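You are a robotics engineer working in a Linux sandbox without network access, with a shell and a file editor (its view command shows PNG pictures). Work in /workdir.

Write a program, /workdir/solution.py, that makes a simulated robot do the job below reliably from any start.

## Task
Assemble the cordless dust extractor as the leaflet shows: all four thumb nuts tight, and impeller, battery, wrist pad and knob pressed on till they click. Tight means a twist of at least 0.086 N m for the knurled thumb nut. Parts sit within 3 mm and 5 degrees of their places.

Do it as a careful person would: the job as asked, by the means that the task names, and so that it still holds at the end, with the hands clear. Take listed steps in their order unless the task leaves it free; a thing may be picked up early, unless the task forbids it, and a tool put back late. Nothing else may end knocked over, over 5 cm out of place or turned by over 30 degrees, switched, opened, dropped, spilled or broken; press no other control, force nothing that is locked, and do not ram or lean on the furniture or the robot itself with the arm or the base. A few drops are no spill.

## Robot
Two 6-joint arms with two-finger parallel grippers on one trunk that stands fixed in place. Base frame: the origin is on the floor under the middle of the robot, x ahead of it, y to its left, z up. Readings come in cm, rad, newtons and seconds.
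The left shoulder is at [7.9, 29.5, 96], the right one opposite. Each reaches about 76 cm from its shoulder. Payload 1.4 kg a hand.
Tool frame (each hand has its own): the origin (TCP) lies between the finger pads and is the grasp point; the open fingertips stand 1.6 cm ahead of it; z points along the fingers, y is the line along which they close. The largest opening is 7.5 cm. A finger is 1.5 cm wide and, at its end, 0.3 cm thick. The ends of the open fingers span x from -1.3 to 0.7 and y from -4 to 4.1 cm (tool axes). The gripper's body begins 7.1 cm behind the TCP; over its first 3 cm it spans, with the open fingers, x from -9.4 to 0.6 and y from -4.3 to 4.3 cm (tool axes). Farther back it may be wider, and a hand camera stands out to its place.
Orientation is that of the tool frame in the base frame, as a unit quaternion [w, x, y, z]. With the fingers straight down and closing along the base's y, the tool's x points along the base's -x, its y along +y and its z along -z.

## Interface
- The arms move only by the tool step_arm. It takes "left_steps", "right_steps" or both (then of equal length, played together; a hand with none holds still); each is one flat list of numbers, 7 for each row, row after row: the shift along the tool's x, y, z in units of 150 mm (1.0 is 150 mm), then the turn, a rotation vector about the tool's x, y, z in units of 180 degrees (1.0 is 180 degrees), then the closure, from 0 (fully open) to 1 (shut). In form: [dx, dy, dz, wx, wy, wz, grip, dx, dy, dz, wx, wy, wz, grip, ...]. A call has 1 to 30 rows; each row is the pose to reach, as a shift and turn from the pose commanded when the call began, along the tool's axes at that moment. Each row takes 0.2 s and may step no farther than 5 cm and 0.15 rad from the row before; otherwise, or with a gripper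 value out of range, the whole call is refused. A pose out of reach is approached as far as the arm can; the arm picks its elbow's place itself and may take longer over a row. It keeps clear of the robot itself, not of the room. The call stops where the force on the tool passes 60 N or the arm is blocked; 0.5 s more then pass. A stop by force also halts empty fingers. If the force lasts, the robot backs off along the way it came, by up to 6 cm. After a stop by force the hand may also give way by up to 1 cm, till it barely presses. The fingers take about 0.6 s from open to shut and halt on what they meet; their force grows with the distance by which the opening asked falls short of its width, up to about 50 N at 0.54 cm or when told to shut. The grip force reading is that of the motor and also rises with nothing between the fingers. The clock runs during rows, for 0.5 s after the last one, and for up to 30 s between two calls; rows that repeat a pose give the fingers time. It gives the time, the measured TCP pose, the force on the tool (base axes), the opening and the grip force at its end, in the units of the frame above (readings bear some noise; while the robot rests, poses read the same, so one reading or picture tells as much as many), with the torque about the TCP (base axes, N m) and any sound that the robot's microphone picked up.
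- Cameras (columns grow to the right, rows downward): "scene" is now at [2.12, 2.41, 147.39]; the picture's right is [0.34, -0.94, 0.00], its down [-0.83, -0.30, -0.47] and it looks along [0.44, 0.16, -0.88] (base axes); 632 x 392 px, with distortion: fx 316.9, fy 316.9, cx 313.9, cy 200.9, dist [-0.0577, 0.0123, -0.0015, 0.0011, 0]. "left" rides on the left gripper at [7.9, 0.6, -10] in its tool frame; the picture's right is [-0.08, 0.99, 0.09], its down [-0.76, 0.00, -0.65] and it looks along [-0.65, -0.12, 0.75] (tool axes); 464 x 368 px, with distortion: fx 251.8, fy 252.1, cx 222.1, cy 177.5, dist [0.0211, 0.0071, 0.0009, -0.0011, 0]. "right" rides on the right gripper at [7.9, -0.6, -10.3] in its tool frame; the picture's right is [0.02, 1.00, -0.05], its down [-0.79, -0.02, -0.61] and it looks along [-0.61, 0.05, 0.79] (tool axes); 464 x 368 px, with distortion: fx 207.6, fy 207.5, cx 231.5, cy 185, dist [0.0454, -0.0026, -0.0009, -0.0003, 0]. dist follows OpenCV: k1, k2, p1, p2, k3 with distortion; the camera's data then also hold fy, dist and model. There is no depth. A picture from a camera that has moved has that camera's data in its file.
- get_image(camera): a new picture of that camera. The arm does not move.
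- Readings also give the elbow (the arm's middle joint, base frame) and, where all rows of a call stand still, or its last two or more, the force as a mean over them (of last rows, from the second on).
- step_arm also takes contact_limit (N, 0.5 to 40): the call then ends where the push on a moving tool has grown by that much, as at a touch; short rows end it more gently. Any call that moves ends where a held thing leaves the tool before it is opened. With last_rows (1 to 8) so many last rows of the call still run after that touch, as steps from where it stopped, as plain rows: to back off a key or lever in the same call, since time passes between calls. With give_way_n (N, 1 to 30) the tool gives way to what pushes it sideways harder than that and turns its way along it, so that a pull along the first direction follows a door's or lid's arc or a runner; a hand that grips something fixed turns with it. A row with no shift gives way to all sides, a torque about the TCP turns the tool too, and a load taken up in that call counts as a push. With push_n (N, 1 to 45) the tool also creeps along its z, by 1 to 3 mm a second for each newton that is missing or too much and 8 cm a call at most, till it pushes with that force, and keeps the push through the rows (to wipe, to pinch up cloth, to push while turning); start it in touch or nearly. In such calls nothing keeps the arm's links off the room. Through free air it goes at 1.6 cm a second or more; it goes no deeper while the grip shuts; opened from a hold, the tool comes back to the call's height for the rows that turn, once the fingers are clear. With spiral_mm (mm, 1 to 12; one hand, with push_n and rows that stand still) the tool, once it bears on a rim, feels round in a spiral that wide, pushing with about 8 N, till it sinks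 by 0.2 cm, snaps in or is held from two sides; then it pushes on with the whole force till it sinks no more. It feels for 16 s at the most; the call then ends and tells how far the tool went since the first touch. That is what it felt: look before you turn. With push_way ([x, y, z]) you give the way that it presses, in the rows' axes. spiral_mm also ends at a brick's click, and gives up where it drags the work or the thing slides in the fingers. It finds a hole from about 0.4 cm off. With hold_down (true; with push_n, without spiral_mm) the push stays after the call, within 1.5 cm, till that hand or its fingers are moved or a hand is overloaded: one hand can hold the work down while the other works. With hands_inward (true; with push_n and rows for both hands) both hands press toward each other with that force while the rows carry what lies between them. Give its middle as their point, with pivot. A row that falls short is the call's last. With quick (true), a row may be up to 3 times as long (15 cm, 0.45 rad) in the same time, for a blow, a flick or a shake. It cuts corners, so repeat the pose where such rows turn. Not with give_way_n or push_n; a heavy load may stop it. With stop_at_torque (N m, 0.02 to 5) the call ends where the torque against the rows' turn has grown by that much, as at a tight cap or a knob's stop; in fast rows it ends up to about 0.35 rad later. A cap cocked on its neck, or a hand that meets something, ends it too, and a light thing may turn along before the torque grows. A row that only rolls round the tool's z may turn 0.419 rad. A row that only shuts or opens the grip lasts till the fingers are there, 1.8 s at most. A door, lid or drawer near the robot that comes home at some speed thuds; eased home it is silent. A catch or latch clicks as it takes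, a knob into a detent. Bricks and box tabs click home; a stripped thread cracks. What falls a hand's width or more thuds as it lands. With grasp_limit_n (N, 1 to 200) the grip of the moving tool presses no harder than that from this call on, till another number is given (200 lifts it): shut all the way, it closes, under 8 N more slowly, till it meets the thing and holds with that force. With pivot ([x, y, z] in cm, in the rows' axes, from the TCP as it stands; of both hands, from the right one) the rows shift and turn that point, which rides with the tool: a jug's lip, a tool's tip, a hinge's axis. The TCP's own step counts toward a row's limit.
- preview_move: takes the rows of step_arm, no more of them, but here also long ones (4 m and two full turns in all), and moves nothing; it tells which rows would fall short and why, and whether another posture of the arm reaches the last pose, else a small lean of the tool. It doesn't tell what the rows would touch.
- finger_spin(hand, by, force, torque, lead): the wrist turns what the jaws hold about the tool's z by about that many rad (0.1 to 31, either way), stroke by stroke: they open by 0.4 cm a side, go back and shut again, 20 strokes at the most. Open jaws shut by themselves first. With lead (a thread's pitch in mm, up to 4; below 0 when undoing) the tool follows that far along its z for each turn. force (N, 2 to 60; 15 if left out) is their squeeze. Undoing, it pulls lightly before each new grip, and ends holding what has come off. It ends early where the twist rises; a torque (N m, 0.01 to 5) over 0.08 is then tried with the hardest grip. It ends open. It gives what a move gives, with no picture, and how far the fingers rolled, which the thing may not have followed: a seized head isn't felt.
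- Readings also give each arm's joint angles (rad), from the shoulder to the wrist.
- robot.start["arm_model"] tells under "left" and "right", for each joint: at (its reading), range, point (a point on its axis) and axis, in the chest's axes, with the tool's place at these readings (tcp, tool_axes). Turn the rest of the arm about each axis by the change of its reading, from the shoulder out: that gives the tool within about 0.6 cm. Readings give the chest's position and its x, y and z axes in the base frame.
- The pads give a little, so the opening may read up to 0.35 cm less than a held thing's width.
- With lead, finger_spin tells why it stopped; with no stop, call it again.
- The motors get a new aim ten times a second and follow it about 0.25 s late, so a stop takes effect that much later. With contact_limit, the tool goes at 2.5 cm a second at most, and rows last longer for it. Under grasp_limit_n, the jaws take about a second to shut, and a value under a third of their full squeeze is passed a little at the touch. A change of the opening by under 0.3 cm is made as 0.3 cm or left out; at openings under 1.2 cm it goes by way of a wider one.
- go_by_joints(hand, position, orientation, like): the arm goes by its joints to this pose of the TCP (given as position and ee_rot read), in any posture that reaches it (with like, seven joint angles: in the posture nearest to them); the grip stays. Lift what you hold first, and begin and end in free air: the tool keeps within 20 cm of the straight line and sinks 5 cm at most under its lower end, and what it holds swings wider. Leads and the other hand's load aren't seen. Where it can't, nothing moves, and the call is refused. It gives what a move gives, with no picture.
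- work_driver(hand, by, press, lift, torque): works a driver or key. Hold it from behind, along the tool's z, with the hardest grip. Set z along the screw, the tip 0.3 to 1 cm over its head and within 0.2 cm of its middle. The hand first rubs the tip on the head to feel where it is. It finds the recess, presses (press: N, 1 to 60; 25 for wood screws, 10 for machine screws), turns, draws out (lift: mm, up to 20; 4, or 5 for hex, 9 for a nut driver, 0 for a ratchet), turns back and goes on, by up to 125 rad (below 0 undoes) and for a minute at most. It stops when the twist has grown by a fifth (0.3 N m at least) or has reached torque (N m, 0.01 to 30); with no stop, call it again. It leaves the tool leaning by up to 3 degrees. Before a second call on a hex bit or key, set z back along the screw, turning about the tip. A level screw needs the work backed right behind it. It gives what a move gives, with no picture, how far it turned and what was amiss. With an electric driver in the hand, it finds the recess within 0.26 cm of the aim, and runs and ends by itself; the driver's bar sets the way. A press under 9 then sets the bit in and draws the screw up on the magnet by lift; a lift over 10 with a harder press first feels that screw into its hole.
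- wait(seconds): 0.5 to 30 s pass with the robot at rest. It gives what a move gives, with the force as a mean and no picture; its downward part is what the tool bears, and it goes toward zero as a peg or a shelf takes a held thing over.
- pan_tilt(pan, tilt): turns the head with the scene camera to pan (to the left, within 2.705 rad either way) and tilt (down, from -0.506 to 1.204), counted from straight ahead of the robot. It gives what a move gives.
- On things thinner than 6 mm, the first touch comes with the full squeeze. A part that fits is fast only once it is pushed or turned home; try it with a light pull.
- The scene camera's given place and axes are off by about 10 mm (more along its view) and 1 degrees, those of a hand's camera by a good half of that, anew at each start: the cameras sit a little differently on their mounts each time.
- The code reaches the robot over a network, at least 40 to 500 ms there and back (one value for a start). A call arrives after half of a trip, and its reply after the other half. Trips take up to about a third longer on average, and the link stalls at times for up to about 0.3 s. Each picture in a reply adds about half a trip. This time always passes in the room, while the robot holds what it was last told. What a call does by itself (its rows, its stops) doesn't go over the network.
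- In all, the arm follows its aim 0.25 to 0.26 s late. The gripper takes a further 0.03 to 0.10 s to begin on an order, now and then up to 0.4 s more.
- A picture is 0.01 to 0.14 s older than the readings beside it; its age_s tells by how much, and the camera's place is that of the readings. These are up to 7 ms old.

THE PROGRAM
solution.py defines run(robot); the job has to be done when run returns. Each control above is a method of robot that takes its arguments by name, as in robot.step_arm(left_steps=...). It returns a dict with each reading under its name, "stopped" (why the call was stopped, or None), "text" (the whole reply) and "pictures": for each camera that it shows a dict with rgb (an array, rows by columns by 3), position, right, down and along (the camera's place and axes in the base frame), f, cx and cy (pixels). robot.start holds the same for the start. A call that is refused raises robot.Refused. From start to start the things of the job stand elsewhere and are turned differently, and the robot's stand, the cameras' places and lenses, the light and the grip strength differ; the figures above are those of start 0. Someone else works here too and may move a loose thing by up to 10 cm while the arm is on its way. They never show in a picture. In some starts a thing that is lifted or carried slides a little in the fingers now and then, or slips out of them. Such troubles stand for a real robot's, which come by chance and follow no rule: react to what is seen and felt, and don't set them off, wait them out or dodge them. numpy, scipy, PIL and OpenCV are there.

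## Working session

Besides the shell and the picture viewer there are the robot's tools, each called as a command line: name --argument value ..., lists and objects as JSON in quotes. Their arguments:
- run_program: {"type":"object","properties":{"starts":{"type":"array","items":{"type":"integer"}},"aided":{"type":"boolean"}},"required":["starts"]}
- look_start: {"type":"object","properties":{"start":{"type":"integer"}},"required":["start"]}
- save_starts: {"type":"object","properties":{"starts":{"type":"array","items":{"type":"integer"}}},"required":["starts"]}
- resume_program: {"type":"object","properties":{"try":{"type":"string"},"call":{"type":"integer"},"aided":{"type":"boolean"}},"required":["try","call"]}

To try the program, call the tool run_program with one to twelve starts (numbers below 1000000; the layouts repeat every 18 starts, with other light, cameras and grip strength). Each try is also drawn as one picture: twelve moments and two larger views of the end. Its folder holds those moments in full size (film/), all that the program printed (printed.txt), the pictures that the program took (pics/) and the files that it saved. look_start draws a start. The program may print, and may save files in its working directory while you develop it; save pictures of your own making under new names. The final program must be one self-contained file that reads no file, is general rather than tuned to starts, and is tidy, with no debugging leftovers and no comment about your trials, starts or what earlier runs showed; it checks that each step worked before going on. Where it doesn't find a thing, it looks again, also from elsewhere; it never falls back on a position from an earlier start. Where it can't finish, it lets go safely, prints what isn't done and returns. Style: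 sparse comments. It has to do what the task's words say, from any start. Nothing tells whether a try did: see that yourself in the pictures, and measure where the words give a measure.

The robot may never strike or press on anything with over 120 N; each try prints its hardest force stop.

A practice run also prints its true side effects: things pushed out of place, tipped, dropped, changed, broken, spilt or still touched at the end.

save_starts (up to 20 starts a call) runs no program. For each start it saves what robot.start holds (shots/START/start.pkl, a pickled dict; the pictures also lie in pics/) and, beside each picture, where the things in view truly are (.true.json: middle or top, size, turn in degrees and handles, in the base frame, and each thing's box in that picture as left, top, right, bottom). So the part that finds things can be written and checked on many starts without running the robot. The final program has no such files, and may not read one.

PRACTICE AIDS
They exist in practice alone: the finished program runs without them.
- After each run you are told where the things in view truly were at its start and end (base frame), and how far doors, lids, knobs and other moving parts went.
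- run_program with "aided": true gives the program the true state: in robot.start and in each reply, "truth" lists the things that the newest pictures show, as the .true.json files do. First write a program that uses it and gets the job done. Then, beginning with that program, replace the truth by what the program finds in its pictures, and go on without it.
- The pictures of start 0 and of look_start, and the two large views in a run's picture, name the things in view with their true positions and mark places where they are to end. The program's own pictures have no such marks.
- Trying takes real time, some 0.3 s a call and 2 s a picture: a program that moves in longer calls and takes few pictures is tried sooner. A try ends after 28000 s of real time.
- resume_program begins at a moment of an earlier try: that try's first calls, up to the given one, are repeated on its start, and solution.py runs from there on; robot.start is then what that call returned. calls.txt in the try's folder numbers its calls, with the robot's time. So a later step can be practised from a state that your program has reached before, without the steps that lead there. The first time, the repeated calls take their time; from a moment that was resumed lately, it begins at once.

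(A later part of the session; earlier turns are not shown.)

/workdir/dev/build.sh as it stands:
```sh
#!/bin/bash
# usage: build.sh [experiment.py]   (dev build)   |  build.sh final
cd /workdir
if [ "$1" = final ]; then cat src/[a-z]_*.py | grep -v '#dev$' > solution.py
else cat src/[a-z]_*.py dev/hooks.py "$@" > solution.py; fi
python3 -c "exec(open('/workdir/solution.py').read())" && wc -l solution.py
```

```bash
cd /workdir && cat src/g_eyes.py; cat dev/hooks.py
```

```text
# ---------------------------------------------------------------- finding things

TABLE_HEIGHT = 74.5
SHARP_RANGE = 36
SHELF_BODY = [block(15, 58, 79, 85.4, step=50)], np.eye(4)
TIPPED = lattice((33 * DEG, 90 * DEG, 2), (0, 345 * DEG, 24))
SPECKS = (((1, 0, -1), (DAMPER, NUT)), ((0.25, 0.25, 0), (NUT,)), ((-0.17, -0.17, -0.17), (KNOB,)))


def flat(T):
    return pose(rot_z(yaw_of(T)), T[:3, 3])


def slide_to(T, z, eye):
    """T moved along the line of sight to the height z."""
    ray = T[:3, 3] - eye
    return shift(*ray * (z - T[2, 3]) / ray[2]) @ T


def find_board(view):
    """The best fit of the board to the bluish patches of a picture."""
    grid = lattice((5, 105, 201), (-75, 75, 301), (TABLE_HEIGHT, TABLE_HEIGHT, 1)).reshape(201, 301, 3)
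    colour = cv2.blur(view.sample(view.project(grid)), (3, 3))
    blue = (colour[..., 2] - colour[..., 0]) / (colour.sum(2) + 60)
    guesses = []
    for share in (88, 90, 92):
        mask = cv2.morphologyEx(np.uint8(blue > np.percentile(blue, share)), cv2.MORPH_OPEN, np.ones((3, 3)))
        _, labels, stats, _ = cv2.connectedComponentsWithStats(mask)
        middle, (a, b), angle = cv2.minAreaRect(np.float32(grid[labels == 1 + stats[1:, 4].argmax()][:, :2]))
        yaw = wrap((angle + 90 * (a > b)) * DEG, np.pi)
        guesses += [pose(rot_z(yaw + k * 1.5 * DEG), (*middle, TABLE_HEIGHT + z)) for k in range(-2, 3) for z in (-2, 0, 2)]
    return search(view, BOARD.shape, guesses, spread(2, 1, 0.5, 3), radius=40, tries=5)


def tipped(kind, tilt, yaw):
    """The pose of a small part that rests at the origin with its top tipped toward yaw."""
    radius, half = kind.size[0], kind.size[2] / 2
    height = max(half * abs(np.cos(tilt)) + 0.55 * radius * np.sin(tilt), radius * np.sin(tilt))
    return shift(z=height) @ spin(yaw) @ pose(rot([0, tilt, 0])) @ shift(z=-half)


def foot_of(kind, T):
    """The point on the ground under a small part."""
    middle = [0, 0, kind.size[2] / 2]
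    return apply(T, middle) - apply(tipped(kind, tilt_of(T), 0), middle)


def resting(kind, T, eye, board, margin):
    """The poses in which a large part seen at T can rest: on the board, on the table, or across the board's edge."""
    table, step, poses = board[2, 3], BOARD.size[2], []
    for z in (step, 0, step / 2):
        here = slide_to(flat(T), table + z, eye)
        local = apply(inv(board), here[:3, 3])[:2]
        beyond = abs(local) - BOARD.size[:2]
        side = beyond.argmax()
        out, beyond = board[:3, side] * np.sign(local[side]), beyond[side]
        half = abs(out @ here[:3, :2]) @ np.subtract(kind.size[:2], kind.size[3]) + kind.size[3]
        if z == step and beyond < margin or z == 0 and beyond > half - margin:
            poses.append(here)
        elif z == step / 2 and -margin < beyond < half + margin:
            tilt = step / (beyond + half)
            poses.append(nudge(slide_to(here, table + half * tilt, eye), np.r_[0, 0, 0, tilt * np.cross(UP, out)]))
    return poses


def perches(point, eye, boxes, margin):
    """Where the line of sight through a point meets the top of a box with room for a small part, the likeliest first."""
    frames, sizes = boxes
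    broad = np.flatnonzero(sizes[:, :2].min(1) > 1.5)
    up, ray = frames[broad, 2], point - eye
    points = eye + np.outer((sizes[broad, 2] - up[:, :3] @ eye - up[:, 3]) / (up[:, :3] @ ray), ray)
    doubt = np.maximum(box_distances(boxes, points)[broad].diagonal(), 0.5 - box_distances(boxes, points + 0.6 * UP).min(0))
    return sorted(points[doubt < doubt.min() + margin], key=lambda p: -p[2]) if doubt.min() < 0.29 else []


def perched(kind, T, eye, boxes, margin):
    """The poses in which a small part seen at T can rest."""
    foot = foot_of(kind, T)
    return [shift(*point - foot) @ T for point in perches(foot, eye, boxes, margin)]


def specks(view, board, mix, dark):
    """Points where something of a small part's size stands out in a mix of R, G and B."""
    grid = apply(board, lattice((-25, 17, 169), (-55, 55, 441), (1.2, 1.2, 1))).reshape(169, 441, 3)
    pixels = view.project(grid)
    level = cv2.GaussianBlur(np.log(np.maximum(view.sample(pixels), 0) + 15) @ np.float32(mix), (0, 0), 0.8)
    for operation, size in ((cv2.MORPH_CLOSE, 7 if dark else 5), (cv2.MORPH_TOPHAT, 15), (cv2.MORPH_OPEN, 5 if sum(mix) else 3)):
        level = cv2.morphologyEx(level, operation, cv2.getStructuringElement(cv2.MORPH_ELLIPSE, (size, size)))
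    level = cv2.GaussianBlur(level, (0, 0), 1.5)
    peaks = (level == cv2.dilate(level, np.ones((7, 7)))) & (level > 0.15) & view.inside(pixels, 10)
    return zip(level[peaks], grid[peaks])


class Eyes(Room):
    def in_the_way(self, view, near, *skip):
        return [view.fingers, SHELF_BODY] + [t.body for t in self.things if t not in skip and norm(t.T[:3, 3] - near) < 20]

    def loose(self, kind):
        return [thing for thing in self.things if thing.kind is kind and thing.seat is None]

    def missing(self, kind):
        return sum(thing.kind is kind for thing in self.things) < kind.count

    def vacant(self, point, anywhere=False):
        """Whether a part that is not yet known could lie at this point; with anywhere, also on top of a large one."""
        x, y, _ = apply(inv(self.board.T), point)
        taken = [(pose(rot_z(yaw_of(t.T)), t.middle - 15 * UP), (*t.kind.size[:2], 30, t.kind.size[3]))
                 for t in self.things if t.kind.small or not anywhere]
        return -24 < x < 16.5 and abs(y) < 55 and not (taken and box_distances(packed(taken), point[None]).min() < 0.5)

    def find_large(self, view, kind, places):
        """The best fit of a large part within some 7 cm of any of the places, or None."""
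        period = 2 * np.pi / (7 if kind is IMPELLER else kind.fold)
        eye, found, fits, tried = view.T[:3, 3], [], [], []
        for place, yaw in itertools.product(places, np.linspace(0, period, round(period / 0.2), endpoint=False)):
            if view.inside(view.project(place), -30):
                scale = view.focal[0] / norm(place - eye)
                found += match(view, kind.shape, pose(rot_z(yaw), place), [view.fingers], 7.5 * scale, 1.2 if scale < 6 else 2, 2)
        for _, T in sorted(found, key=lambda m: -m[0]):
            at = slide_to(T, self.level, eye)[:3, 3]
            if len(tried) < 10 and sum(norm(at - p) < 3 for p in tried) < 3 and self.vacant(at) and view.inside(view.project(at)):
                tried.append(at)
                fits += [Fit(view, kind.shape, rest, spread(1, 0.1, 0.5, 6), self.in_the_way(view, at), (5, 3, 2, 2))
                         for rest in resting(kind, T, eye, self.board.T, 0.8)]
        fit = max(fits, key=merit, default=None)
        say("  large", view.n, kind.name, fit and (round(fit.share, 2), int(fit.count), show(fit.T))); dev_fit(view, kind, fit)  #dev
        return fit if fit and fit.share > 0.6 and fit.count > 30 else None

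    def shows(self, view, point):
        eye = view.T[:3, 3]
        reach = first_hit(eye, unit(point + ring(0.6, 0, n=4) - eye), self.in_the_way(view, point))[0]
        return view.inside(view.project(point), 12) and reach.min() > norm(point - eye) - 1.5

    def leads(self, view, kinds, anywhere=False):
        """Points of a view that may be unknown small parts, the plainest first, each with the kinds it may be."""
        boxes = packed(self.boxes())
        found = [(strength, point, [kind for kind in kinds if kind in suits])
                 for mix, suits in SPECKS if set(kinds) & set(suits)
                 for strength, point in specks(view, self.board.T, mix, KNOB in suits)]
        for _, point, may_be in sorted(found, key=lambda lead: -lead[0]):
            for foot in perches(point - 0.6 * UP, view.T[:3, 3] - 0.6 * UP, boxes, 0.1)[:1] or [point - 0.6 * UP]:
                if self.vacant(foot, anywhere) and self.shows(view, foot + 0.6 * UP):
                    yield foot + 0.6 * UP, may_be

    @staticmethod
    def vote(kind, point, views, attitude, boxes):
        """How well a small part in an attitude (tilt, yaw) explains the views near a point: score, outline share, thing."""
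        T, scores, fits = shift(*point - 0.6 * UP) @ tipped(kind, *attitude), [], []
        for view in views:
            radius = 1.2 * view.focal[0] / ((point - view.T[:3, 3]) @ view.T[:3, 2])
            for score, at in match(view, kind.shape, T, [view.fingers], radius, 1.0, 1):
                for rest in perched(kind, at, view.T[:3, 3], boxes, 0.1)[:1]:
                    scores.append(score)
                    fits.append(Fit(view, kind.shape, rest, spread(1, 0.03, 0.3, 3), [view.fingers], (2, 2)))
        if 2 * len(fits) < max(len(views), 1):
            return 0, 0, None
        share, best = np.mean([fit.share for fit in fits]), max(fits, key=merit)
        T = min(perched(kind, best.T, best.eye, boxes, 0.2), default=best.T,
                key=lambda at: sum(off_line(at[:3, 3], fit.eye, fit.T[:3, 3]) for fit in fits if fit is not best))
        return np.mean(scores) * share ** 2 * (0.87 if attitude[0] else 1), share, Thing(kind, T, best.eye)

    def identify(self, kinds, point, views):
        """The best vote for a small part at a point, by the nearest views."""
        boxes = packed(self.boxes())
        near = sorted((v for v in views if self.shows(v, point) and norm(point - v.T[:3, 3]) < SHARP_RANGE),
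                      key=lambda v: norm(point - v.T[:3, 3]))[:3]
        votes = [self.vote(kind, point, near, (tilt, 0), boxes) for kind in kinds for tilt in (0, np.pi)[:1 + (kind is not DAMPER)]]
        if 0.3 < max(vote[1] for vote in votes) < 0.88:
            votes += [self.vote(kind, point, near, at, boxes) for kind in kinds for at in TIPPED[24 * (kind is not NUT):]]
        return max(votes, key=lambda vote: vote[0])

    def find_small(self, views, kinds, anywhere=False):
        """Adds the small parts of these kinds that the views show and that are not yet known."""
        votes, tried = [], []
        for view in views[::-1]:
            for point, may_be in self.leads(view, kinds, anywhere):
                may_be = [kind for kind in may_be if not any(kind is was and norm(point - at) < 1.2 for at, was in tried)]
                if may_be and norm(point - view.T[:3, 3]) < SHARP_RANGE:
                    tried += [(point, kind) for kind in may_be]
                    votes.append(self.identify(may_be, point, views))
        for score, share, thing in sorted((vote for vote in votes if vote[1] > 0.7), key=lambda vote: -vote[0]):
            say("  small", thing.kind.name, score, share, show(thing.T), self.vacant(thing.middle, anywhere)); DEV.setdefault("cand", []).append((score, share, thing.T, thing.kind, self.vacant(thing.middle, anywhere)))  #dev
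            likely = self.vacant(thing.middle) and tilt_of(thing.T) < 0.3
            if score > (0.4 if not self.missing(thing.kind) else 0.17 if likely else 0.23) and self.vacant(thing.middle, anywhere):
                self.things.append(thing)

    def find(self, views, kind, anywhere=False):
        if kind.small:
            self.find_small(views, [kind], anywhere)
            return
        places = apply(self.board.T, lattice((-15, 11, 3), (-40, 40, 7), (BOARD.size[2], BOARD.size[2], 1)))
        fit = max(filter(None, (self.find_large(view, kind, places) for view in views)), key=merit, default=None)
        if fit:
            self.things.append(Thing(kind, fit.T, fit.eye))

    def seek(self, kind, last_seen=None):
        """Looks about for a missing part: where it was last seen, from the head, and all over the table."""
        def pictures():
            if last_seen is not None and kind.small:
                yield self.glance(last_seen)
            view = self.overview()
            yield [view]
            points = [point for point, _ in itertools.islice(self.leads(view, [kind]), 5)]
            yield from map(self.glance, points if kind.small or last_seen is None else [last_seen])
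            if not self.loose(kind):
                points = apply(self.board.T, lattice((-16, 10, 3), (-40, 40, 5), (1.5, 1.5, 1)))
                yield from map(self.glance, sorted(points, key=lambda p: -p[1] if last_seen is None else norm(p - last_seen)))

        say("SEEK", kind.name, last_seen); DEV["tag"] = "seek " + kind.name  #dev
        for views in pictures():
            self.find(views, kind, last_seen is not None)
            if not self.missing(kind):
                return

    def overview(self, pan=0.0):
        """A picture from the head, its camera set right by the board."""
        self.park()
        self.robot.pan_tilt(pan=pan, tilt=1.1)
        reply = self.robot.get_image(camera="scene")
        view = View(reply["pictures"]["scene"])
        fit = find_board(view)
        if not fit or fit.share < 0.45:
            raise Trouble("the board is not in sight")
        if self.board is None:
            upright = nudge(view.T, np.r_[0, 0, 0, np.cross(fit.T[:3, 2], UP)]) @ inv(view.T)
            self.board = Thing(BOARD, flat(upright @ fit.T))
        view.T = self.board.T @ inv(fit.T) @ view.T
        dev_view(None, view, reply)  #dev
        return view

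    def look(self, arm):
        view = arm.look()
        if arm.held:
            arm.held.T = view.tool @ arm.held.grip
        return view

    def peer(self, arm, point, distance, slants, opening=None):
        """A picture of a point from the first slant (yaw, pitch, lean in degrees) that can be had, or None."""
        boxes = self.obstacles(arm)
        for yaw, pitch, lean in np.array(slants) * DEG:
            T = pose(rot_z(heading(arm.side, point) + yaw) @ rot([0, -pitch, 0]) @ rot([lean, 0, 0]) @ FINGERS_DOWN)
            T = shift(*point - apply(T @ arm.cal.mount, [0, -0.15 * distance, distance])) @ T
            T = shift(z=max(0, self.level + 12 - T[2, 3])) @ T
            q, sight = arm.cal.joints(T, 0.06), np.linspace(point, (T @ arm.cal.mount)[:3, 3], 10)[3:]
            if q is not None and self.clearance(arm, q, 7.5, boxes) > 2 and box_distances(boxes, sight).min() > 0.5:
                with contextlib.suppress(Trouble):
                    self.travel(arm, T, opening)
                    return self.look(arm)
        return None

    def glance(self, point):
        """Pictures of a point from two sides, by the handier arm."""
        tilts = sorted(itertools.product((10, -10, 30, -30, 50, 70), (0, 20, -20, 40, -40)), key=norm)
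        for arm in sorted(self.arms, key=lambda arm: norm(point - shoulder(arm.side)) - 15 * (arm is self.active)):
            looks = (self.peer(arm, point, 22, [(yaw, *tilt) for tilt in tilts], 1.6) for yaw in (-45, 45, 0))
            views = list(itertools.islice(filter(None, looks), 2))
            if views:
                return views
        return []

    def learn_chassis(self, arm, view):
        known, rough = self.chassis.T, len(arm.cal.sightings) < 3
        guesses = [known @ shift(z=z) @ spin(a * DEG) for z, a in lattice((-3, 3, 5), (-5, 5, 3))] if rough else [known]
        arm.place(view)
        fit = search(view, CHASSIS.shape, guesses, spread(2, 2, 4, 5), [view.fingers], 65 if rough else 25, 5, (9, 6, 4, 3, 2))
        say("cal", view.n, fit and (round(float(fit.share), 2), int(fit.count), showgap(gap(fit.T, known)))); dev_fit(view, CHASSIS, fit)  #dev
        if not fit or fit.share < 0.7:
            return False
        arm.cal.add(view.q, view, fit, known)
        arm.cal.solve()
        return True

    def calibrate(self, arm):
        """Looks at the chassis from several sides to learn how the arm and its camera truly stand."""
        views, missed = [], []
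        DEV["tag"] = "cal"  #dev
        for yaw, pitch, lean, opening in ((0, 0, 0, 7.5), (-35, 10, 0, 3), (-80, 15, 20, 2), (0, 25, 0, 1.6),
                                          (80, 15, -20, 2.5), (35, 10, 0, 3.5), (0, -15, 0, 5)):
            slants = [(yaw, pitch, lean), (yaw * 0.8, pitch + 10, lean * 1.3), (yaw * 0.7, pitch + 20, lean * 1.3), (yaw, pitch - 15, 0)]
            view = self.peer(arm, apply(self.chassis.T, [0, 0, DECK]), 25, slants, opening)
            if view:
                views.append(view)
                arm.learn_fingers(view)
                arm.cal.solve()
                if not self.learn_chassis(arm, view):
                    missed.append(view)
        for view in missed:
            self.learn_chassis(arm, view)
        say(arm.cal.x[:3], arm.cal.x[3:18] * 1e3, arm.cal.x[18:21], arm.cal.x[21:] * 1e3)  #dev
        if len(arm.cal.sightings) < 3:
            raise Trouble(f"the {arm.hand} hand cannot see the chassis")
        return [arm.place(view) for view in views]

import sys, pickle, time, os, builtins, traceback
np.set_printoptions(suppress=True, linewidth=220, precision=2)
DEV = dict(n=0, clock=0., truth=None, out=None, log=None, tag='')
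USUAL_KEYS = ('clock', 'position', 'ee_rot', 'wrist_force', 'wrist_torque', 'grip_width', 'grasp_force', 'joint angles', 'elbow', 'chest', 'head pan', 'stopped', 'text', 'pictures', 'truth', 'mean', 'allow a turn', 'stops so far')
def say(*a):
    if DEV['out'] is None: DEV['out'] = open('out.txt', 'w')
    builtins.print('%6.1f' % DEV['clock'], *[round(float(x), 2) if isinstance(x, (float, np.floating)) else x for x in a], file=DEV['out'], flush=True)
def keep(kind, **d):
    if DEV['log'] is None: DEV['log'] = open('log.pk', 'wb')
    pickle.dump(dict(kind=kind, clock=DEV['clock'], tag=DEV['tag'], **d), DEV['log']); DEV['log'].flush()
def dev_reply(arm, r):
    DEV['clock'] = r['clock']
    if time.time() > DEV.get('deadline', 1e99): raise SystemError('dev deadline')
    odd = {k: v for k, v in r.items() if not any(u in k for u in USUAL_KEYS)}
    if odd or r['stopped']: say('  !!', arm.hand, r['stopped'], odd)
    keep('reply', hand=arm.hand, aim=arm.aim, motor=arm.motor, q=arm.q, tool=arm.tool, r={k: v for k, v in r.items() if k not in ('truth', 'pictures')})
def dev_view(arm, view, r):
    view.n = DEV['n']; DEV['n'] += 1; DEV['truth'] = view.truth = r.get('truth')
    name = arm.hand if arm else 'scene'
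    pic = dict(r['pictures'][name]); pic['rgb'] = cv2.imencode('.png', pic['rgb'])[1]
    keep('view', n=view.n, hand=name, pic=pic, T=view.T, truth=view.truth, **(dict(q=view.q, tool=view.tool, width=view.width, x=arm.cal.x, told=arm.cal.told_mount, creep=gap(view.given, forward(arm.side, arm.motor) @ arm.cal.told_mount)) if arm else {}))
def truth_of(name, truth=None): return [t for t in (truth or DEV['truth'] or []) if name in t['name']]
def tpose(t): return pose(rot_z(t['yaw'] * DEG), [*t['centre'][:2], t['foot_top_z'][0]])
def show(T): return '(%.2f %.2f %.2f | %.1f %.1f y%.1f)' % (*T[:3, 3], T[0, 2] / DEG, T[1, 2] / DEG, yaw_of(T) / DEG)
def showgap(e): return '[%.1f %.1f %.1f mm | %.1f %.1f %.1f]' % (*e[:3] * 10, *e[3:] / DEG)
def dev_fit(view, kind, fit):
    if fit and hasattr(fit, 'points'): keep('fit', n=view.n, name=kind.name, T=fit.T, points=fit.points, miss=fit.miss, trust=fit.trust)
class Counted:
    def __init__(s, robot, n=0): s.robot, s.n, s.start, s.Refused = robot, n, robot.start, robot.Refused
    def __getattr__(s, k):
        def f(**kw): s.n += 1; return getattr(s.robot, k)(**kw)
        return f
def true_rel(name, near=None):
    c = truth_of('chassis'); ts = truth_of(name)
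    if not c or not ts: return ''
    C = tpose(c[0]); t = min(ts, key=lambda t: norm(apply(inv(C), t['centre'])[:2] - near[:2, 3])); T = inv(C) @ tpose(t)
    return 'TRUE(%.1f %.1f %.1f mm y%.0f t%d)' % (*(T[:3, 3] - near[:3, 3]) * 10, yaw_of(T) / DEG, t['tilt'])
def dev_where(H, arm, seat):
    if not DEV['truth']: return ''
    H.look(arm); return true_rel(arm.held.kind.name, seat)
def checkpoint(H, name):
    plain = lambda o, *no: {k: v for k, v in vars(o).items() if k not in no}
    d = dict(active=H.active and H.active.hand, last={k.name: v for k, v in H.last_seen.items()}, n=H.robot.n, views=DEV['n'], board=H.board.T, things=[(t.kind.name, plain(t, 'kind', 'hold')) for t in H.things], rest={k: v for k, v in vars(H).items() if isinstance(v, (np.ndarray, float, int, str))},
             arms=[(plain(a, 'robot', 'cal', 'held', 'reply', 'sounds'), plain(a.cal), H.things.index(a.held) if a.held else None) for a in H.arms])
    pickle.dump(d, open(f'cp_{name}.pkl', 'wb')); say('CHECKPOINT', name, 'call', H.robot.n)
def restore(robot, cls, path):
    d = pickle.load(open('/workdir/runs/' + path + '.pkl', 'rb')); H = cls(Counted(robot, d['n'])); DEV['n'] = d['views']; vars(H).update(d['rest'])
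    kinds = {k.name: k for k in globals().values() if isinstance(k, Kind)}
    H.things = [Thing(kinds[n], v['T']) for n, v in d['things']]
    for t, (n, v) in zip(H.things, d['things']): vars(t).update(v)
    H.board = Thing(BOARD, d['board']); H.chassis = [t for t in H.things if t.kind is CHASSIS][0]
    for a, (u, c, h) in zip(H.arms, d['arms']): vars(a).update(u); vars(a.cal).update(c); a.held = None if h is None else H.things[h]
    H.active = {a.hand: a for a in H.arms}.get(d.get('active')); H.last_seen = {kinds[k]: v for k, v in d.get('last', {}).items()}; H.chassis.seat = np.eye(4)
    return H
```

```bash
cd /workdir && dev/build.sh dev/full.py dev/only.py && cat dev/only.py && cat dev/sm dev/lg && ls runs | tail -15 && df -h /workdir | tail -1
```

```text
2253 solution.py
ONLY = (10, 11, 12, 13, 14, 15); LIMIT = 2400
#!/usr/bin/env python3
# sm RUN : compact story of each start
import sys,glob,re
for f in sorted(glob.glob(f'/workdir/runs/{sys.argv[1]}_*/out.txt'),key=lambda f:int(re.findall(r'start(\d+)',f)[0])):
    s=int(re.findall(r'start(\d+)',f)[0])
    if len(sys.argv)>2 and str(s) not in sys.argv[2:]: continue
    o=[];n=0
    for l in open(f):
        w=l.split()
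        if len(w)<2: continue
        t=w[0].split('.')[0]
        if w[1]=='line_up': n+=1
        if w[1] in('PECK','dipped','TROUBLE') and n>4: o.append(f'lu{n}')
        if w[1] in('PECK','dipped','TROUBLE'): n=0
        if w[1]=='STEP': o.append(f'|{w[2]}@{t}')
        elif w[1]=='PICK': o.append(('L' if ' left ' in l else 'R')+'%d'%round(float(w[-2])))
        elif w[1]=='PECK': o.append('.')
        elif w[1]=='SET': o.append('>')
        elif w[1]=='STAND': o.append('su')
        elif w[1]=='DRAG': o.append('d')
        elif w[1]=='RAKE': o.append('rake')
        elif w[1]=='TWIST': o.append('T')
        elif w[1]=='TIPS': o.append('tips')
        elif w[1]=='SEEK': o.append('seek')
        elif w[1]=='askew': o.append('askew')
        elif w[1]=='TROUBLE': o.append(f'[{t} '+' '.join(x for x in w[2:] if x not in('the','is','does','its','it'))[:42]+']')
        elif w[1] in('FAILED','CRASH'): o.append(w[1])
        elif w[1]=='FINAL': o.append('END@'+t+' real '+w[-1])
    print(s,f'({s%18})',' '.join(o).replace(' .','.').replace(' d','d').replace(' |','|').replace(' T','T'))
#!/bin/bash
# lg RUN FROM TO [pattern]
awk -v a=$2 -v b=$3 '$1>=a && $1<=b' /workdir/runs/$1/out.txt | grep -E "${4:-STEP|PICK|PECK|CONFIRM|TROUBLE|FAILED|CRASH|SEEK|STAND|SET DOWN|!!|TWIST|TIGHTEN|press|DRAG|RAKE}" | sed 's/np.float64//g; s/  */ /g; s/-0\.0 /0 /g; s/ 0\.0 / 0 /g; s/ mm//g; s/thumb //' | cut -c1-${W:-150}
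019_start3
019_start4
019_start9
020_start9
021_start9
022_start36
022_start39
022_start41
022_start42
022_start43
022_start44
022_start46
022_start48
022_start50
022_start52
/dev/vda        252G  5.0G   77G   7% /
```

run_program --starts '[36,37,39,40,45,46,48,52]' --aided true

```text
start 36: the program ran to its end; ended at 538 s after 286 calls; force stops 0; side effects: none; picture: runs/023_start36/film.png
truly, at the start (base frame, cm): extractor chassis middle [50.2, 4.1, 78.0], turned -92.0 degrees; rubber damper middle [50.7, 29.8, 75.5], turned 84.0 degrees; rubber damper middle [31.0, 25.0, 74.6], turned -59.0 degrees; rubber damper middle [43.3, -9.0, 75.5], turned 15.0 degrees; rubber damper middle [34.7, -5.7, 74.6], turned -88.0 degrees; fan frame middle [57.1, 20.5, 76.2], turned -74.0 degrees; extractor hood middle [48.1, 43.1, 79.1], turned 150.0 degrees; pleated filter middle [58.2, -13.2, 76.1], turned 130.0 degrees; top grille middle [59.0, -27.9, 76.0], turned 100.0 degrees; fan impeller middle [47.4, 19.0, 76.6], turned 89.0 degrees; knurled thumb nut middle [34.6, -2.7, 75.0], turned -79.0 degrees; knurled thumb nut middle [48.8, -34.9, 75.6], turned 55.0 degrees; knurled thumb nut middle [43.7, -17.9, 75.6], turned 1.0 degrees; knurled thumb nut middle [44.3, -29.6, 75.6], turned 130.0 degrees; battery pack middle [30.8, 32.4, 75.0], turned 108.0 degrees; wrist pad middle [35.1, -22.6, 76.4], turned 79.0 degrees
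truly, at the end (base frame, cm): extractor chassis middle [46.5, 5.9, 78.0], turned -81.0 degrees; rubber damper middle [50.7, 29.8, 75.5], turned 84.0 degrees; rubber damper middle [31.0, 25.0, 74.6], turned -59.0 degrees; rubber damper middle [43.2, -9.0, 75.5], turned 15.0 degrees; rubber damper middle [34.7, -5.7, 74.6], turned -88.0 degrees; fan frame middle [57.1, 20.5, 76.2], turned -74.0 degrees; extractor hood middle [49.0, 6.3, 80.6], turned 99.0 degrees; pleated filter middle [49.1, 6.3, 83.5], turned 99.0 degrees; top grille middle [49.0, 6.2, 85.2], turned 99.0 degrees; fan impeller middle [47.4, 19.0, 76.6], turned 89.0 degrees; knurled thumb nut middle [34.6, -2.7, 75.0], turned -79.0 degrees; knurled thumb nut middle [48.8, -34.9, 75.6], turned 55.0 degrees; knurled thumb nut middle [43.7, -17.9, 75.6], turned 1.0 degrees; knurled thumb nut middle [44.3, -29.6, 75.6], turned 130.0 degrees; wrist pad middle [40.1, 6.9, 78.2], turned 98.0 degrees; speed knob middle [41.0, 0.4, 77.4], turned -54.0 degrees

start 37: the program ran to its end; ended at 794 s after 364 calls; force stops 0; side effects: none; picture: runs/023_start37/film.png
truly, at the start (base frame, cm): extractor chassis middle [51.1, -6.5, 78.6], turned 79.0 degrees; rubber damper middle [30.8, 18.6, 75.3], turned -30.0 degrees; rubber damper middle [42.1, 24.6, 76.2], turned 52.0 degrees; rubber damper middle [35.7, -5.4, 76.2], turned -3.0 degrees; rubber damper middle [37.1, 3.6, 76.2], turned -19.0 degrees; fan frame middle [56.5, 13.5, 76.9], turned -24.0 degrees; extractor hood middle [56.4, 35.1, 79.6], turned -100.0 degrees; pleated filter middle [52.1, -24.4, 76.8], turned 106.0 degrees; top grille middle [52.4, -40.7, 76.7], turned -21.0 degrees; fan impeller middle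 [45.3, 10.1, 77.2], turned 136.0 degrees; knurled thumb nut middle [33.6, -14.9, 76.3], turned -66.0 degrees; knurled thumb nut middle [40.3, -41.1, 76.3], turned 131.0 degrees; knurled thumb nut middle [42.4, -29.4, 76.3], turned -127.0 degrees; knurled thumb nut middle [35.6, -40.8, 76.3], turned 45.0 degrees; battery pack middle [45.2, 28.5, 76.6], turned -52.0 degrees; wrist pad middle [29.6, -31.7, 77.1], turned -61.0 degrees
truly, at the end (base frame, cm): extractor chassis middle [55.1, 12.9, 78.3], turned -62.0 degrees; rubber damper middle [30.8, 18.6, 75.3], turned -30.0 degrees; rubber damper middle [46.5, 4.8, 76.2], turned 43.0 degrees; rubber damper middle [35.5, -23.9, 76.2], turned -12.0 degrees; rubber damper middle [38.4, -15.2, 76.2], turned -27.0 degrees; fan frame middle [65.5, 40.5, 76.0], turned 13.0 degrees; extractor hood middle [54.8, 53.3, 79.0], turned -119.0 degrees; pleated filter middle [48.9, -45.1, 76.8], turned 98.0 degrees; top grille middle [46.8, -61.2, 76.7], turned -30.0 degrees; fan impeller middle [46.7, -6.6, 77.2], turned 149.0 degrees; knurled thumb nut middle [32.1, -32.9, 76.3], turned -75.0 degrees; knurled thumb nut middle [34.7, -59.8, 76.3], turned 122.0 degrees; knurled thumb nut middle [38.5, -48.6, 76.3], turned -135.0 degrees; knurled thumb nut middle [30.1, -58.8, 76.3], turned 36.0 degrees; wrist pad middle [48.7, 11.9, 78.7], turned -62.0 degrees; speed knob middle [51.8, 5.9, 78.2], turned -91.0 degrees
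failed 12 no knob is to be seen

start 39: the program ran to its end; ended at 643 s after 401 calls; force stops 0; side effects: none; picture: runs/023_start39/film.png
truly, at the start (base frame, cm): extractor chassis middle [56.6, -4.5, 78.1], turned 79.0 degrees; rubber damper middle [47.2, 35.5, 74.7], turned -132.0 degrees; rubber damper middle [34.8, 28.0, 75.6], turned -147.0 degrees; rubber damper middle [33.3, 2.1, 74.7], turned -39.0 degrees; rubber damper middle [48.1, -21.6, 75.6], turned -133.0 degrees; fan frame middle [53.8, 17.8, 76.4], turned 38.0 degrees; extractor hood middle [60.7, 34.6, 79.1], turned 129.0 degrees; pleated filter middle [57.0, -19.7, 76.2], turned -103.0 degrees; top grille middle [57.6, -36.5, 76.2], turned 160.0 degrees; fan impeller middle [38.4, 12.8, 76.7], turned -17.0 degrees; knurled thumb nut middle [50.5, -45.2, 74.9], turned -168.0 degrees; knurled thumb nut middle [44.8, -15.2, 75.8], turned -165.0 degrees; knurled thumb nut middle [38.3, -25.4, 75.8], turned 73.0 degrees; knurled thumb nut middle [32.4, -28.2, 74.9], turned -140.0 degrees; battery pack middle [42.9, 28.0, 76.1], turned -144.0 degrees; wrist pad middle [46.0, -36.0, 76.9], turned 92.0 degrees
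truly, at the end (base frame, cm): extractor chassis middle [45.6, -0.9, 78.1], turned 89.0 degrees; rubber damper middle [47.2, 35.5, 74.7], turned -132.0 degrees; rubber damper middle [34.8, 28.0, 75.6], turned -147.0 degrees; rubber damper middle [33.3, 2.1, 74.7], turned -39.0 degrees; rubber damper middle [48.1, -21.6, 75.6], turned -133.0 degrees; fan frame middle [53.8, 17.8, 76.4], turned 38.0 degrees; extractor hood middle [42.9, -0.9, 80.7], turned -1.0 degrees; pleated filter middle [42.9, -1.0, 83.6], turned -91.0 degrees; top grille middle [42.9, -0.9, 85.4], turned 179.0 degrees; fan impeller middle [38.4, 12.8, 76.7], turned -17.0 degrees; knurled thumb nut middle [50.5, -45.2, 74.9], turned -168.0 degrees; knurled thumb nut middle [44.8, -15.2, 75.8], turned -165.0 degrees; knurled thumb nut middle [38.3, -25.4, 75.8], turned 73.0 degrees; knurled thumb nut middle [32.4, -28.2, 74.9], turned -140.0 degrees; wrist pad middle [51.8, -3.0, 78.3], turned -91.0 degrees; speed knob middle [51.8, 3.6, 77.5], turned 122.0 degrees

start 40: the program ran to its end; ended at 462 s after 213 calls; force stops 0; side effects: none; picture: runs/023_start40/film.png
truly, at the start (base frame, cm): extractor chassis middle [34.2, 5.1, 77.3], turned 89.0 degrees; rubber damper middle [40.6, 39.7, 74.8], turned -140.0 degrees; rubber damper middle [37.0, 41.1, 73.9], turned 75.0 degrees; rubber damper middle [19.3, 18.6, 73.9], turned 134.0 degrees; rubber damper middle [19.5, 14.1, 73.9], turned 136.0 degrees; fan frame middle [41.9, 19.5, 75.5], turned 168.0 degrees; extractor hood middle [43.9, 31.3, 78.5], turned 87.0 degrees; pleated filter middle [44.9, -12.7, 75.4], turned -74.0 degrees; top grille middle [41.7, -30.0, 75.3], turned 89.0 degrees; fan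 impeller middle [29.2, 23.4, 75.9], turned 67.0 degrees; knurled thumb nut middle [22.7, -9.4, 74.9], turned -133.0 degrees; knurled thumb nut middle [20.5, -36.7, 74.9], turned 82.0 degrees; knurled thumb nut middle [28.0, -27.4, 74.9], turned -20.0 degrees; knurled thumb nut middle [20.9, -33.4, 74.9], turned 106.0 degrees; battery pack middle [22.9, 35.9, 75.2], turned -65.0 degrees; wrist pad middle [29.9, -33.9, 76.0], turned 51.0 degrees
truly, at the end (base frame, cm): extractor chassis middle [34.2, 5.2, 77.3], turned 89.0 degrees; rubber damper middle [40.6, 39.8, 74.8], turned -140.0 degrees; rubber damper middle [37.0, 41.1, 73.9], turned 75.0 degrees; rubber damper middle [19.3, 18.6, 73.9], turned 134.0 degrees; rubber damper middle [19.5, 14.1, 73.9], turned 136.0 degrees; fan frame middle [41.9, 19.5, 75.5], turned 168.0 degrees; extractor hood middle [43.9, 31.3, 78.5], turned 87.0 degrees; pleated filter middle [44.9, -12.7, 75.4], turned -74.0 degrees; top grille middle [41.7, -30.0, 75.3], turned 89.0 degrees; fan impeller middle [29.2, 23.4, 75.9], turned 66.0 degrees; knurled thumb nut middle [22.7, -9.4, 74.9], turned -133.0 degrees; knurled thumb nut middle [28.0, -27.4, 74.9], turned -20.0 degrees; knurled thumb nut middle [20.9, -33.4, 74.9], turned 106.0 degrees; battery pack middle [40.3, 3.0, 76.7], turned -91.0 degrees; wrist pad middle [40.3, 3.0, 77.4], turned 89.0 degrees; speed knob middle [18.9, -17.5, 74.1], turned -32.0 degrees
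failed 12 the knob is not where it was

start 45: the program ran to its end; ended at 549 s after 310 calls; force stops 0; side effects: none; picture: runs/023_start45/film.png
truly, at the start (base frame, cm): extractor chassis middle [39.8, 0.8, 78.0], turned -94.0 degrees; rubber damper middle [29.7, 40.1, 75.6], turned 137.0 degrees; rubber damper middle [32.4, 29.0, 75.6], turned -86.0 degrees; rubber damper middle [26.5, -5.2, 75.6], turned -4.0 degrees; rubber damper middle [28.1, 18.0, 75.6], turned -101.0 degrees; fan frame middle [47.3, 18.0, 76.3], turned 81.0 degrees; extractor hood middle [48.2, 33.3, 79.3], turned -165.0 degrees; pleated filter middle [43.3, -15.2, 76.2], turned -143.0 degrees; top grille middle [43.7, -31.7, 76.1], turned 92.0 degrees; fan impeller middle [36.3, 13.5, 76.6], turned 148.0 degrees; knurled thumb nut middle [22.5, 4.3, 75.0], turned 87.0 degrees; knurled thumb nut middle [23.7, -34.8, 75.7], turned -64.0 degrees; knurled thumb nut middle [30.6, -19.1, 75.7], turned 55.0 degrees; battery pack middle [22.5, 37.4, 75.1], turned 59.0 degrees; wrist pad middle [30.4, -26.3, 76.8], turned -7.0 degrees; speed knob middle [33.3, -11.4, 75.8], turned -69.0 degrees
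truly, at the end (base frame, cm): extractor chassis middle [39.7, 0.8, 78.0], turned -95.0 degrees; rubber damper middle [29.7, 40.1, 75.6], turned 137.0 degrees; rubber damper middle [32.4, 29.0, 75.6], turned -86.0 degrees; rubber damper middle [26.5, -5.1, 75.6], turned -4.0 degrees; rubber damper middle [28.1, 18.0, 75.6], turned -101.0 degrees; fan frame middle [47.3, 18.0, 76.3], turned 81.0 degrees; extractor hood middle [42.3, 0.7, 80.7], turned 175.0 degrees; pleated filter middle [42.3, 0.7, 83.6], turned 85.0 degrees; top grille middle [42.2, 0.7, 85.3], turned 175.0 degrees; fan impeller middle [36.3, 13.5, 76.6], turned 148.0 degrees; knurled thumb nut middle [22.5, 4.3, 75.0], turned 87.0 degrees; knurled thumb nut middle [23.7, -34.8, 75.7], turned -64.0 degrees; knurled thumb nut middle [30.6, -19.0, 75.7], turned 55.0 degrees; wrist pad middle [33.7, 3.3, 78.2], turned 85.0 degrees; speed knob middle [33.2, -3.3, 77.4], turned -14.0 degrees; pink t-shirt middle [60.9, -43.0, 78.5], its own corners (two of the hem, then the upper outer ends) [[51.5, -43.1, 74.5], [62.0, -41.3, 74.3], [52.0, -55.3, 75.4], [54.5, -36.6, 74.3]], the middle of its top edge [71.7, -47.0, 74.6], 12% lying open

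start 46: the program ran to its end; ended at 434 s after 260 calls; force stops 0; side effects: none; picture: runs/023_start46/film.png
truly, at the start (base frame, cm): extractor chassis middle [54.9, 3.4, 77.2], turned -85.0 degrees; rubber damper middle [44.8, 37.4, 74.7], turned 45.0 degrees; rubber damper middle [49.3, 37.8, 74.7], turned 21.0 degrees; rubber damper middle [37.2, 13.2, 73.8], turned -140.0 degrees; rubber damper middle [37.2, 8.1, 73.8], turned -48.0 degrees; fan frame middle [62.4, 18.6, 75.4], turned 62.0 degrees; extractor hood middle [58.7, 35.7, 78.4], turned 79.0 degrees; pleated filter middle [61.6, -14.1, 75.3], turned 165.0 degrees; top grille middle [63.8, -29.0, 75.2], turned 91.0 degrees; fan impeller middle [51.2, 19.6, 75.8], turned -55.0 degrees; knurled thumb nut middle [42.3, -15.7, 74.8], turned -62.0 degrees; knurled thumb nut middle [53.0, -8.8, 74.8], turned 87.0 degrees; knurled thumb nut middle [37.6, -18.9, 73.9], turned 43.0 degrees; knurled thumb nut middle [53.6, -23.0, 74.8], turned -29.0 degrees; battery pack middle [47.2, 29.1, 75.1], turned 123.0 degrees; wrist pad middle [49.0, -28.3, 75.9], turned -112.0 degrees
truly, at the end (base frame, cm): extractor chassis middle [54.9, 3.3, 77.2], turned -85.0 degrees; rubber damper middle [44.9, 37.4, 74.7], turned 45.0 degrees; rubber damper middle [49.3, 37.8, 74.7], turned 21.0 degrees; rubber damper middle [37.2, 13.2, 73.8], turned -140.0 degrees; rubber damper middle [37.2, 8.1, 73.8], turned -48.0 degrees; fan frame middle [62.4, 18.6, 75.4], turned 62.0 degrees; extractor hood middle [57.6, 3.6, 79.8], turned 95.0 degrees; pleated filter middle [57.6, 3.7, 82.7], turned 95.0 degrees; top grille middle [57.6, 3.7, 84.4], turned 95.0 degrees; fan impeller middle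 [51.3, 19.6, 75.8], turned -55.0 degrees; knurled thumb nut middle [42.3, -15.7, 74.8], turned -62.0 degrees; knurled thumb nut middle [53.0, -8.8, 74.8], turned 87.0 degrees; knurled thumb nut middle [37.6, -18.9, 73.9], turned 43.0 degrees; knurled thumb nut middle [53.6, -23.0, 74.8], turned -29.0 degrees; wrist pad middle [48.6, 4.8, 77.3], turned -86.0 degrees; speed knob middle [49.2, -1.8, 76.5], turned -10.0 degrees

start 48: the program ran to its end; ended at 167 s after 91 calls; force stops 0; side effects: none; picture: runs/023_start48/film.png
truly, at the start (base frame, cm): extractor chassis middle [39.5, 5.9, 78.4], turned -91.0 degrees; rubber damper middle [36.7, 36.0, 75.9], turned 30.0 degrees; rubber damper middle [28.6, 40.4, 75.9], turned -106.0 degrees; rubber damper middle [23.2, 11.6, 75.0], turned 8.0 degrees; rubber damper middle [28.9, 23.1, 75.9], turned -62.0 degrees; fan frame middle [47.7, 21.4, 76.7], turned -111.0 degrees; extractor hood middle [45.1, 35.9, 79.6], turned -85.0 degrees; pleated filter middle [44.8, -25.8, 76.5], turned 163.0 degrees; top grille middle [48.7, -9.4, 76.5], turned -66.0 degrees; fan impeller middle [36.6, 19.1, 77.0], turned -160.0 degrees; knurled thumb nut middle [25.5, -9.1, 76.1], turned 14.0 degrees; knurled thumb nut middle [26.8, 1.2, 76.1], turned 16.0 degrees; knurled thumb nut middle [22.9, -18.8, 75.2], turned -84.0 degrees; knurled thumb nut middle [33.9, -24.6, 76.1], turned -14.0 degrees; battery pack middle [22.8, 30.9, 75.5], turned 93.0 degrees; wrist pad middle [27.6, -26.5, 77.2], turned 93.0 degrees
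truly, at the end (base frame, cm): extractor chassis middle [39.5, 5.9, 78.4], turned -91.0 degrees; rubber damper middle [36.7, 36.0, 75.9], turned 30.0 degrees; rubber damper middle [28.6, 40.4, 75.9], turned -106.0 degrees; rubber damper middle [23.2, 11.6, 75.0], turned 8.0 degrees; rubber damper middle [28.9, 23.1, 75.9], turned -62.0 degrees; fan frame middle [47.7, 21.4, 76.7], turned -111.0 degrees; extractor hood middle [45.1, 35.9, 79.6], turned -85.0 degrees; pleated filter middle [44.8, -25.8, 76.5], turned 163.0 degrees; top grille middle [48.7, -9.4, 76.5], turned -66.0 degrees; fan impeller middle [36.6, 19.1, 77.0], turned -160.0 degrees; knurled thumb nut middle [25.5, -9.1, 76.1], turned 14.0 degrees; knurled thumb nut middle [26.8, 1.2, 76.1], turned 16.0 degrees; knurled thumb nut middle [22.9, -18.8, 75.2], turned -84.0 degrees; knurled thumb nut middle [33.9, -24.6, 76.1], turned -14.0 degrees; battery pack middle [22.8, 30.9, 75.5], turned 93.0 degrees; wrist pad middle [27.6, -26.5, 77.2], turned 93.0 degrees
failed 10 the battery cannot be got at

start 52: the program ran to its end; ended at 600 s after 328 calls; force stops 0; side effects: none; picture: runs/023_start52/film.png
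truly, at the start (base frame, cm): extractor chassis middle [56.3, -3.0, 78.3], turned 88.0 degrees; rubber damper middle [35.8, 27.1, 75.8], turned 100.0 degrees; rubber damper middle [49.1, 24.9, 75.8], turned -48.0 degrees; rubber damper middle [36.3, 7.0, 75.8], turned 55.0 degrees; rubber damper middle [43.0, -16.0, 75.8], turned 44.0 degrees; fan frame middle [57.3, 15.8, 76.6], turned -117.0 degrees; extractor hood middle [55.9, 37.0, 79.3], turned -149.0 degrees; pleated filter middle [59.0, -19.2, 76.4], turned -88.0 degrees; top grille middle [62.8, -34.5, 76.4], turned 96.0 degrees; fan impeller middle [36.8, 17.2, 76.9], turned -95.0 degrees; knurled thumb nut middle [37.4, -18.4, 76.0], turned -137.0 degrees; knurled thumb nut middle [35.5, -23.5, 75.3], turned 99.0 degrees; knurled thumb nut middle [35.9, -38.1, 75.1], turned 156.0 degrees; knurled thumb nut middle [42.0, -34.0, 76.0], turned -21.0 degrees; battery pack middle [37.7, 32.2, 76.3], turned 146.0 degrees; wrist pad middle [47.4, -23.4, 77.1], turned 70.0 degrees
truly, at the end (base frame, cm): extractor chassis middle [48.1, 3.0, 78.3], turned 84.0 degrees; rubber damper middle [35.8, 27.2, 75.8], turned 100.0 degrees; rubber damper middle [48.0, 24.0, 75.8], turned -54.0 degrees; rubber damper middle [36.3, 7.1, 75.8], turned 55.0 degrees; rubber damper middle [42.9, -15.9, 75.8], turned 44.0 degrees; fan frame middle [58.8, 13.0, 76.6], turned -100.0 degrees; extractor hood middle [55.6, 22.8, 80.7], turned -157.0 degrees; pleated filter middle [59.0, -19.2, 76.4], turned -88.0 degrees; top grille middle [62.7, -34.4, 76.4], turned 96.0 degrees; fan impeller middle [36.7, 17.2, 76.9], turned -95.0 degrees; knurled thumb nut middle [37.4, -18.4, 76.0], turned -137.0 degrees; knurled thumb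 nut middle [35.5, -23.5, 75.3], turned 99.0 degrees; knurled thumb nut middle [35.9, -38.1, 75.1], turned 156.0 degrees; knurled thumb nut middle [42.0, -34.0, 76.0], turned -21.0 degrees; wrist pad middle [54.1, 0.4, 78.5], turned 84.0 degrees; speed knob middle [54.7, 7.0, 77.7], turned 4.0 degrees
failed 13 the hood is not where it was
```

```bash
cd /workdir && dev/sm 023
```

```text
36 (0) |10@95 L20dd L5.|11@191 R23.|12@254 R25.|13@310 L10 lu9.|14@440 R30.|15@489 R30. END@536 real 719
37 (1) |10@91 R25ddd L25 > R29.|11@255 R29..|12@326 L35. [400 stopped in row 5 (left hand): arm was bloc] > L24 [437 knob not where was] askew seek su R5 [547 knob not where was] seek [793 no knob to be seen] FAILED
39 (3) |10@77 R25dddddd L35 lu5.|11@188 R25 lu7.. tips|12@329 R15 lu5 > L29.|13@429 L21 [457 chassis not where was] > L14.|14@515 R19.|15@548 R18 lu5.. END@641 real 896
40 (4) |10@89 L0.|11@160 R15.....|12@303 R15 [329 knob not where was] seek R23 [374 knob not where was] seek R15 [419 knob not where was] seek R23 [461 knob not where was] FAILED
45 (9) |10@89 L5.|11@168 R10......|12@309 R25.|13@366 L15.|14@400 R15 [429 chassis not where was] > R19.|15@477 R20.. END@546 real 871
46 (10) |10@78 L30.|11@155 R30...|12@250 R30.|13@288 L30.|14@330 R40 lu5.|15@387 R35.. END@432 real 729
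48 (12) |10@87 L10 lu7 [152 battery needs another hold] [160 battery cannot be got at] [160 battery cannot be got at] [160 battery cannot be got at] FAILED
52 (16) |10@86 L25dddd L20.|11@175 R30.....|12@326 L30.|13@371 L16 [391 stopped in row 5 (left hand): held thing l] seek L20 lu9 [514 hand not come to rest over aim] > L20 [550 stopped in row 5 (left hand): held thing l] seek L20 [599 hood not where was] FAILED
```

```bash
cd /workdir && W=230 dev/lg 023_start37 355 440 . | grep -v trim | head -80
```

```text
 356.6 gripped 2.08 27.0 [-0.3 -0.5 0.7 | -0.1 0.1 -0.1]
 358.2 travel left (56.20 -0.59 81.82 | 6.3 -32.8 y-78.4) short 0 ends 2.08 1.1
 363.0 held 50 knob 0.92 57 [2.1 -0.1 -1.5 | 0 0 0.0]
 363.0 base 50 0.71 223 [-5.1 -0.1 -0.7 | 0 -0.1 -0.1]
 363.0 line_up [1.5 -5.2 0 | -1.2 -1.3 0.1] height 2.26 elbow 0.73
 366.2 held 51 knob 0.92 56 [-0.2 0 0.1 | 0 0 0.0]
 366.2 base 51 0.84 217 [2.3 2.1 0 | -0.1 -0.1 0.3]
 366.2 line_up [1.3 2.4 0 | -0.1 0.2 0.2] height -0.03 elbow 0.8
 375.9 held 52 knob 0.77 47 [-0.2 -0.1 0.2 | 0 -0.1 0.0]
 375.9 base 52 0.83 231 [0.8 0.5 0.3 | -0.1 -0.1 0.2]
 375.9 line_up [0.8 1.2 0 | 0 0.0 0.2] height 0.46 elbow 0.79
 382.0 held 53 knob 0.77 47 [0.2 0 -0.1 | 0 -0.1 -0.0]
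 382.0 base 53 0.83 232 [-0.5 -0.2 0.3 | -0.1 -0.1 -0.1]
 382.0 line_up [-0.2 -0.3 0 | 0.2 0 0.0] height 0.46 elbow 0.79
 386.2 PECK 0 height 0.03 [-1.5 -0.2 0.3 | -0.1 0.4 -0.1] 
 390.0 press 6 0.15 [2.6, -0.8, 13.8] 
 391.8 press 12 -0.08 [3.4, 0.0, 18.9] 
 393.6 press 18 -0.39 [-2.2, 1.4, 23.7] 
 395.5 press 24 -1.12 [-2.5, 2.1, 28.0] ['']
 398.0 press 30 -1.27 [0.1, -0.4, 32.5] ['']
 400.9 !! left stopped in row 5 (left hand): the arm was blocked; the commanded pose is now the measured one {'heard': 'snap'}
 400.9 TROUBLE stopped in row 5 (left hand): the arm was blocked; the commanded pose is now the measured one
 405.0 travel left (25.91 47.94 97.65 | 4.7 3.2 y34.4) short 0 ends 0.64 11.22
 410.5 stock chassis 0 0 [0.8 -1.3 0 | 0 0.0 -0.1]
 410.5 large 57 chassis ((0.23), 94, '(48.28 -18.06 75.52 | 0.1 0 y-71.9)')
 410.5 stock impeller 0.2 32 [1.2 0 0.0 | 0 0 1.1]
 410.5 large 57 impeller ((0.98), 149, '(45.26 14.77 75.53 | 0 0 y19.3)')
 410.5 stock fan frame 0.15 52 [0.3 3.4 0 | 0 0 -1.7]
 410.5 large 57 fan frame None
 410.5 stock hood 0.18 74 [-0.2 2.7 0 | -0.1 0.1 6.0]
 410.5 large 57 hood ((0.35), 159, '(50.27 23.85 75.52 | 0 0 y-0.4)')
 410.5 stock filter 0.92 343 [0.7 0.3 -0.1 | -0.1 0 -0.3]
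 410.5 stock grille 0.86 323 [0.8 -0.4 0.1 | 0 0.5 -0.3]
 410.5 SET DOWN knob (54.24 4.96 75.52 | 0 0 y41.3)
 415.5 travel left (54.13 5.01 80.17 | 31.4 -10.7 y-18.6) short 0 ends 10.01 2.41
 428.2 plan 7.53 5.64
 428.2 PICK knob left (52.77 7.10 77.13 | 4.3 -3.6 y43.1) pitch 24.42 0.0
 428.2 travel left (52.41 7.29 81.87 | 20.5 -11.9 y-28.2) short 0 ends 1.83 1.63
 431.0 loose 58 knob (0.66, 53, '[3.4 1.3 1.2 | 0 0 -0.0]')
 431.0 line_up [33.8 -17.0 0 | -2.6 -4.7 -0.4] height 4.37 elbow 1.31
 437.2 loose 59 knob (0.4, 32, '[0.6 -2.7 3.8 | 0 0 -0.0]')
 437.2 TROUBLE the knob is not where it was
```

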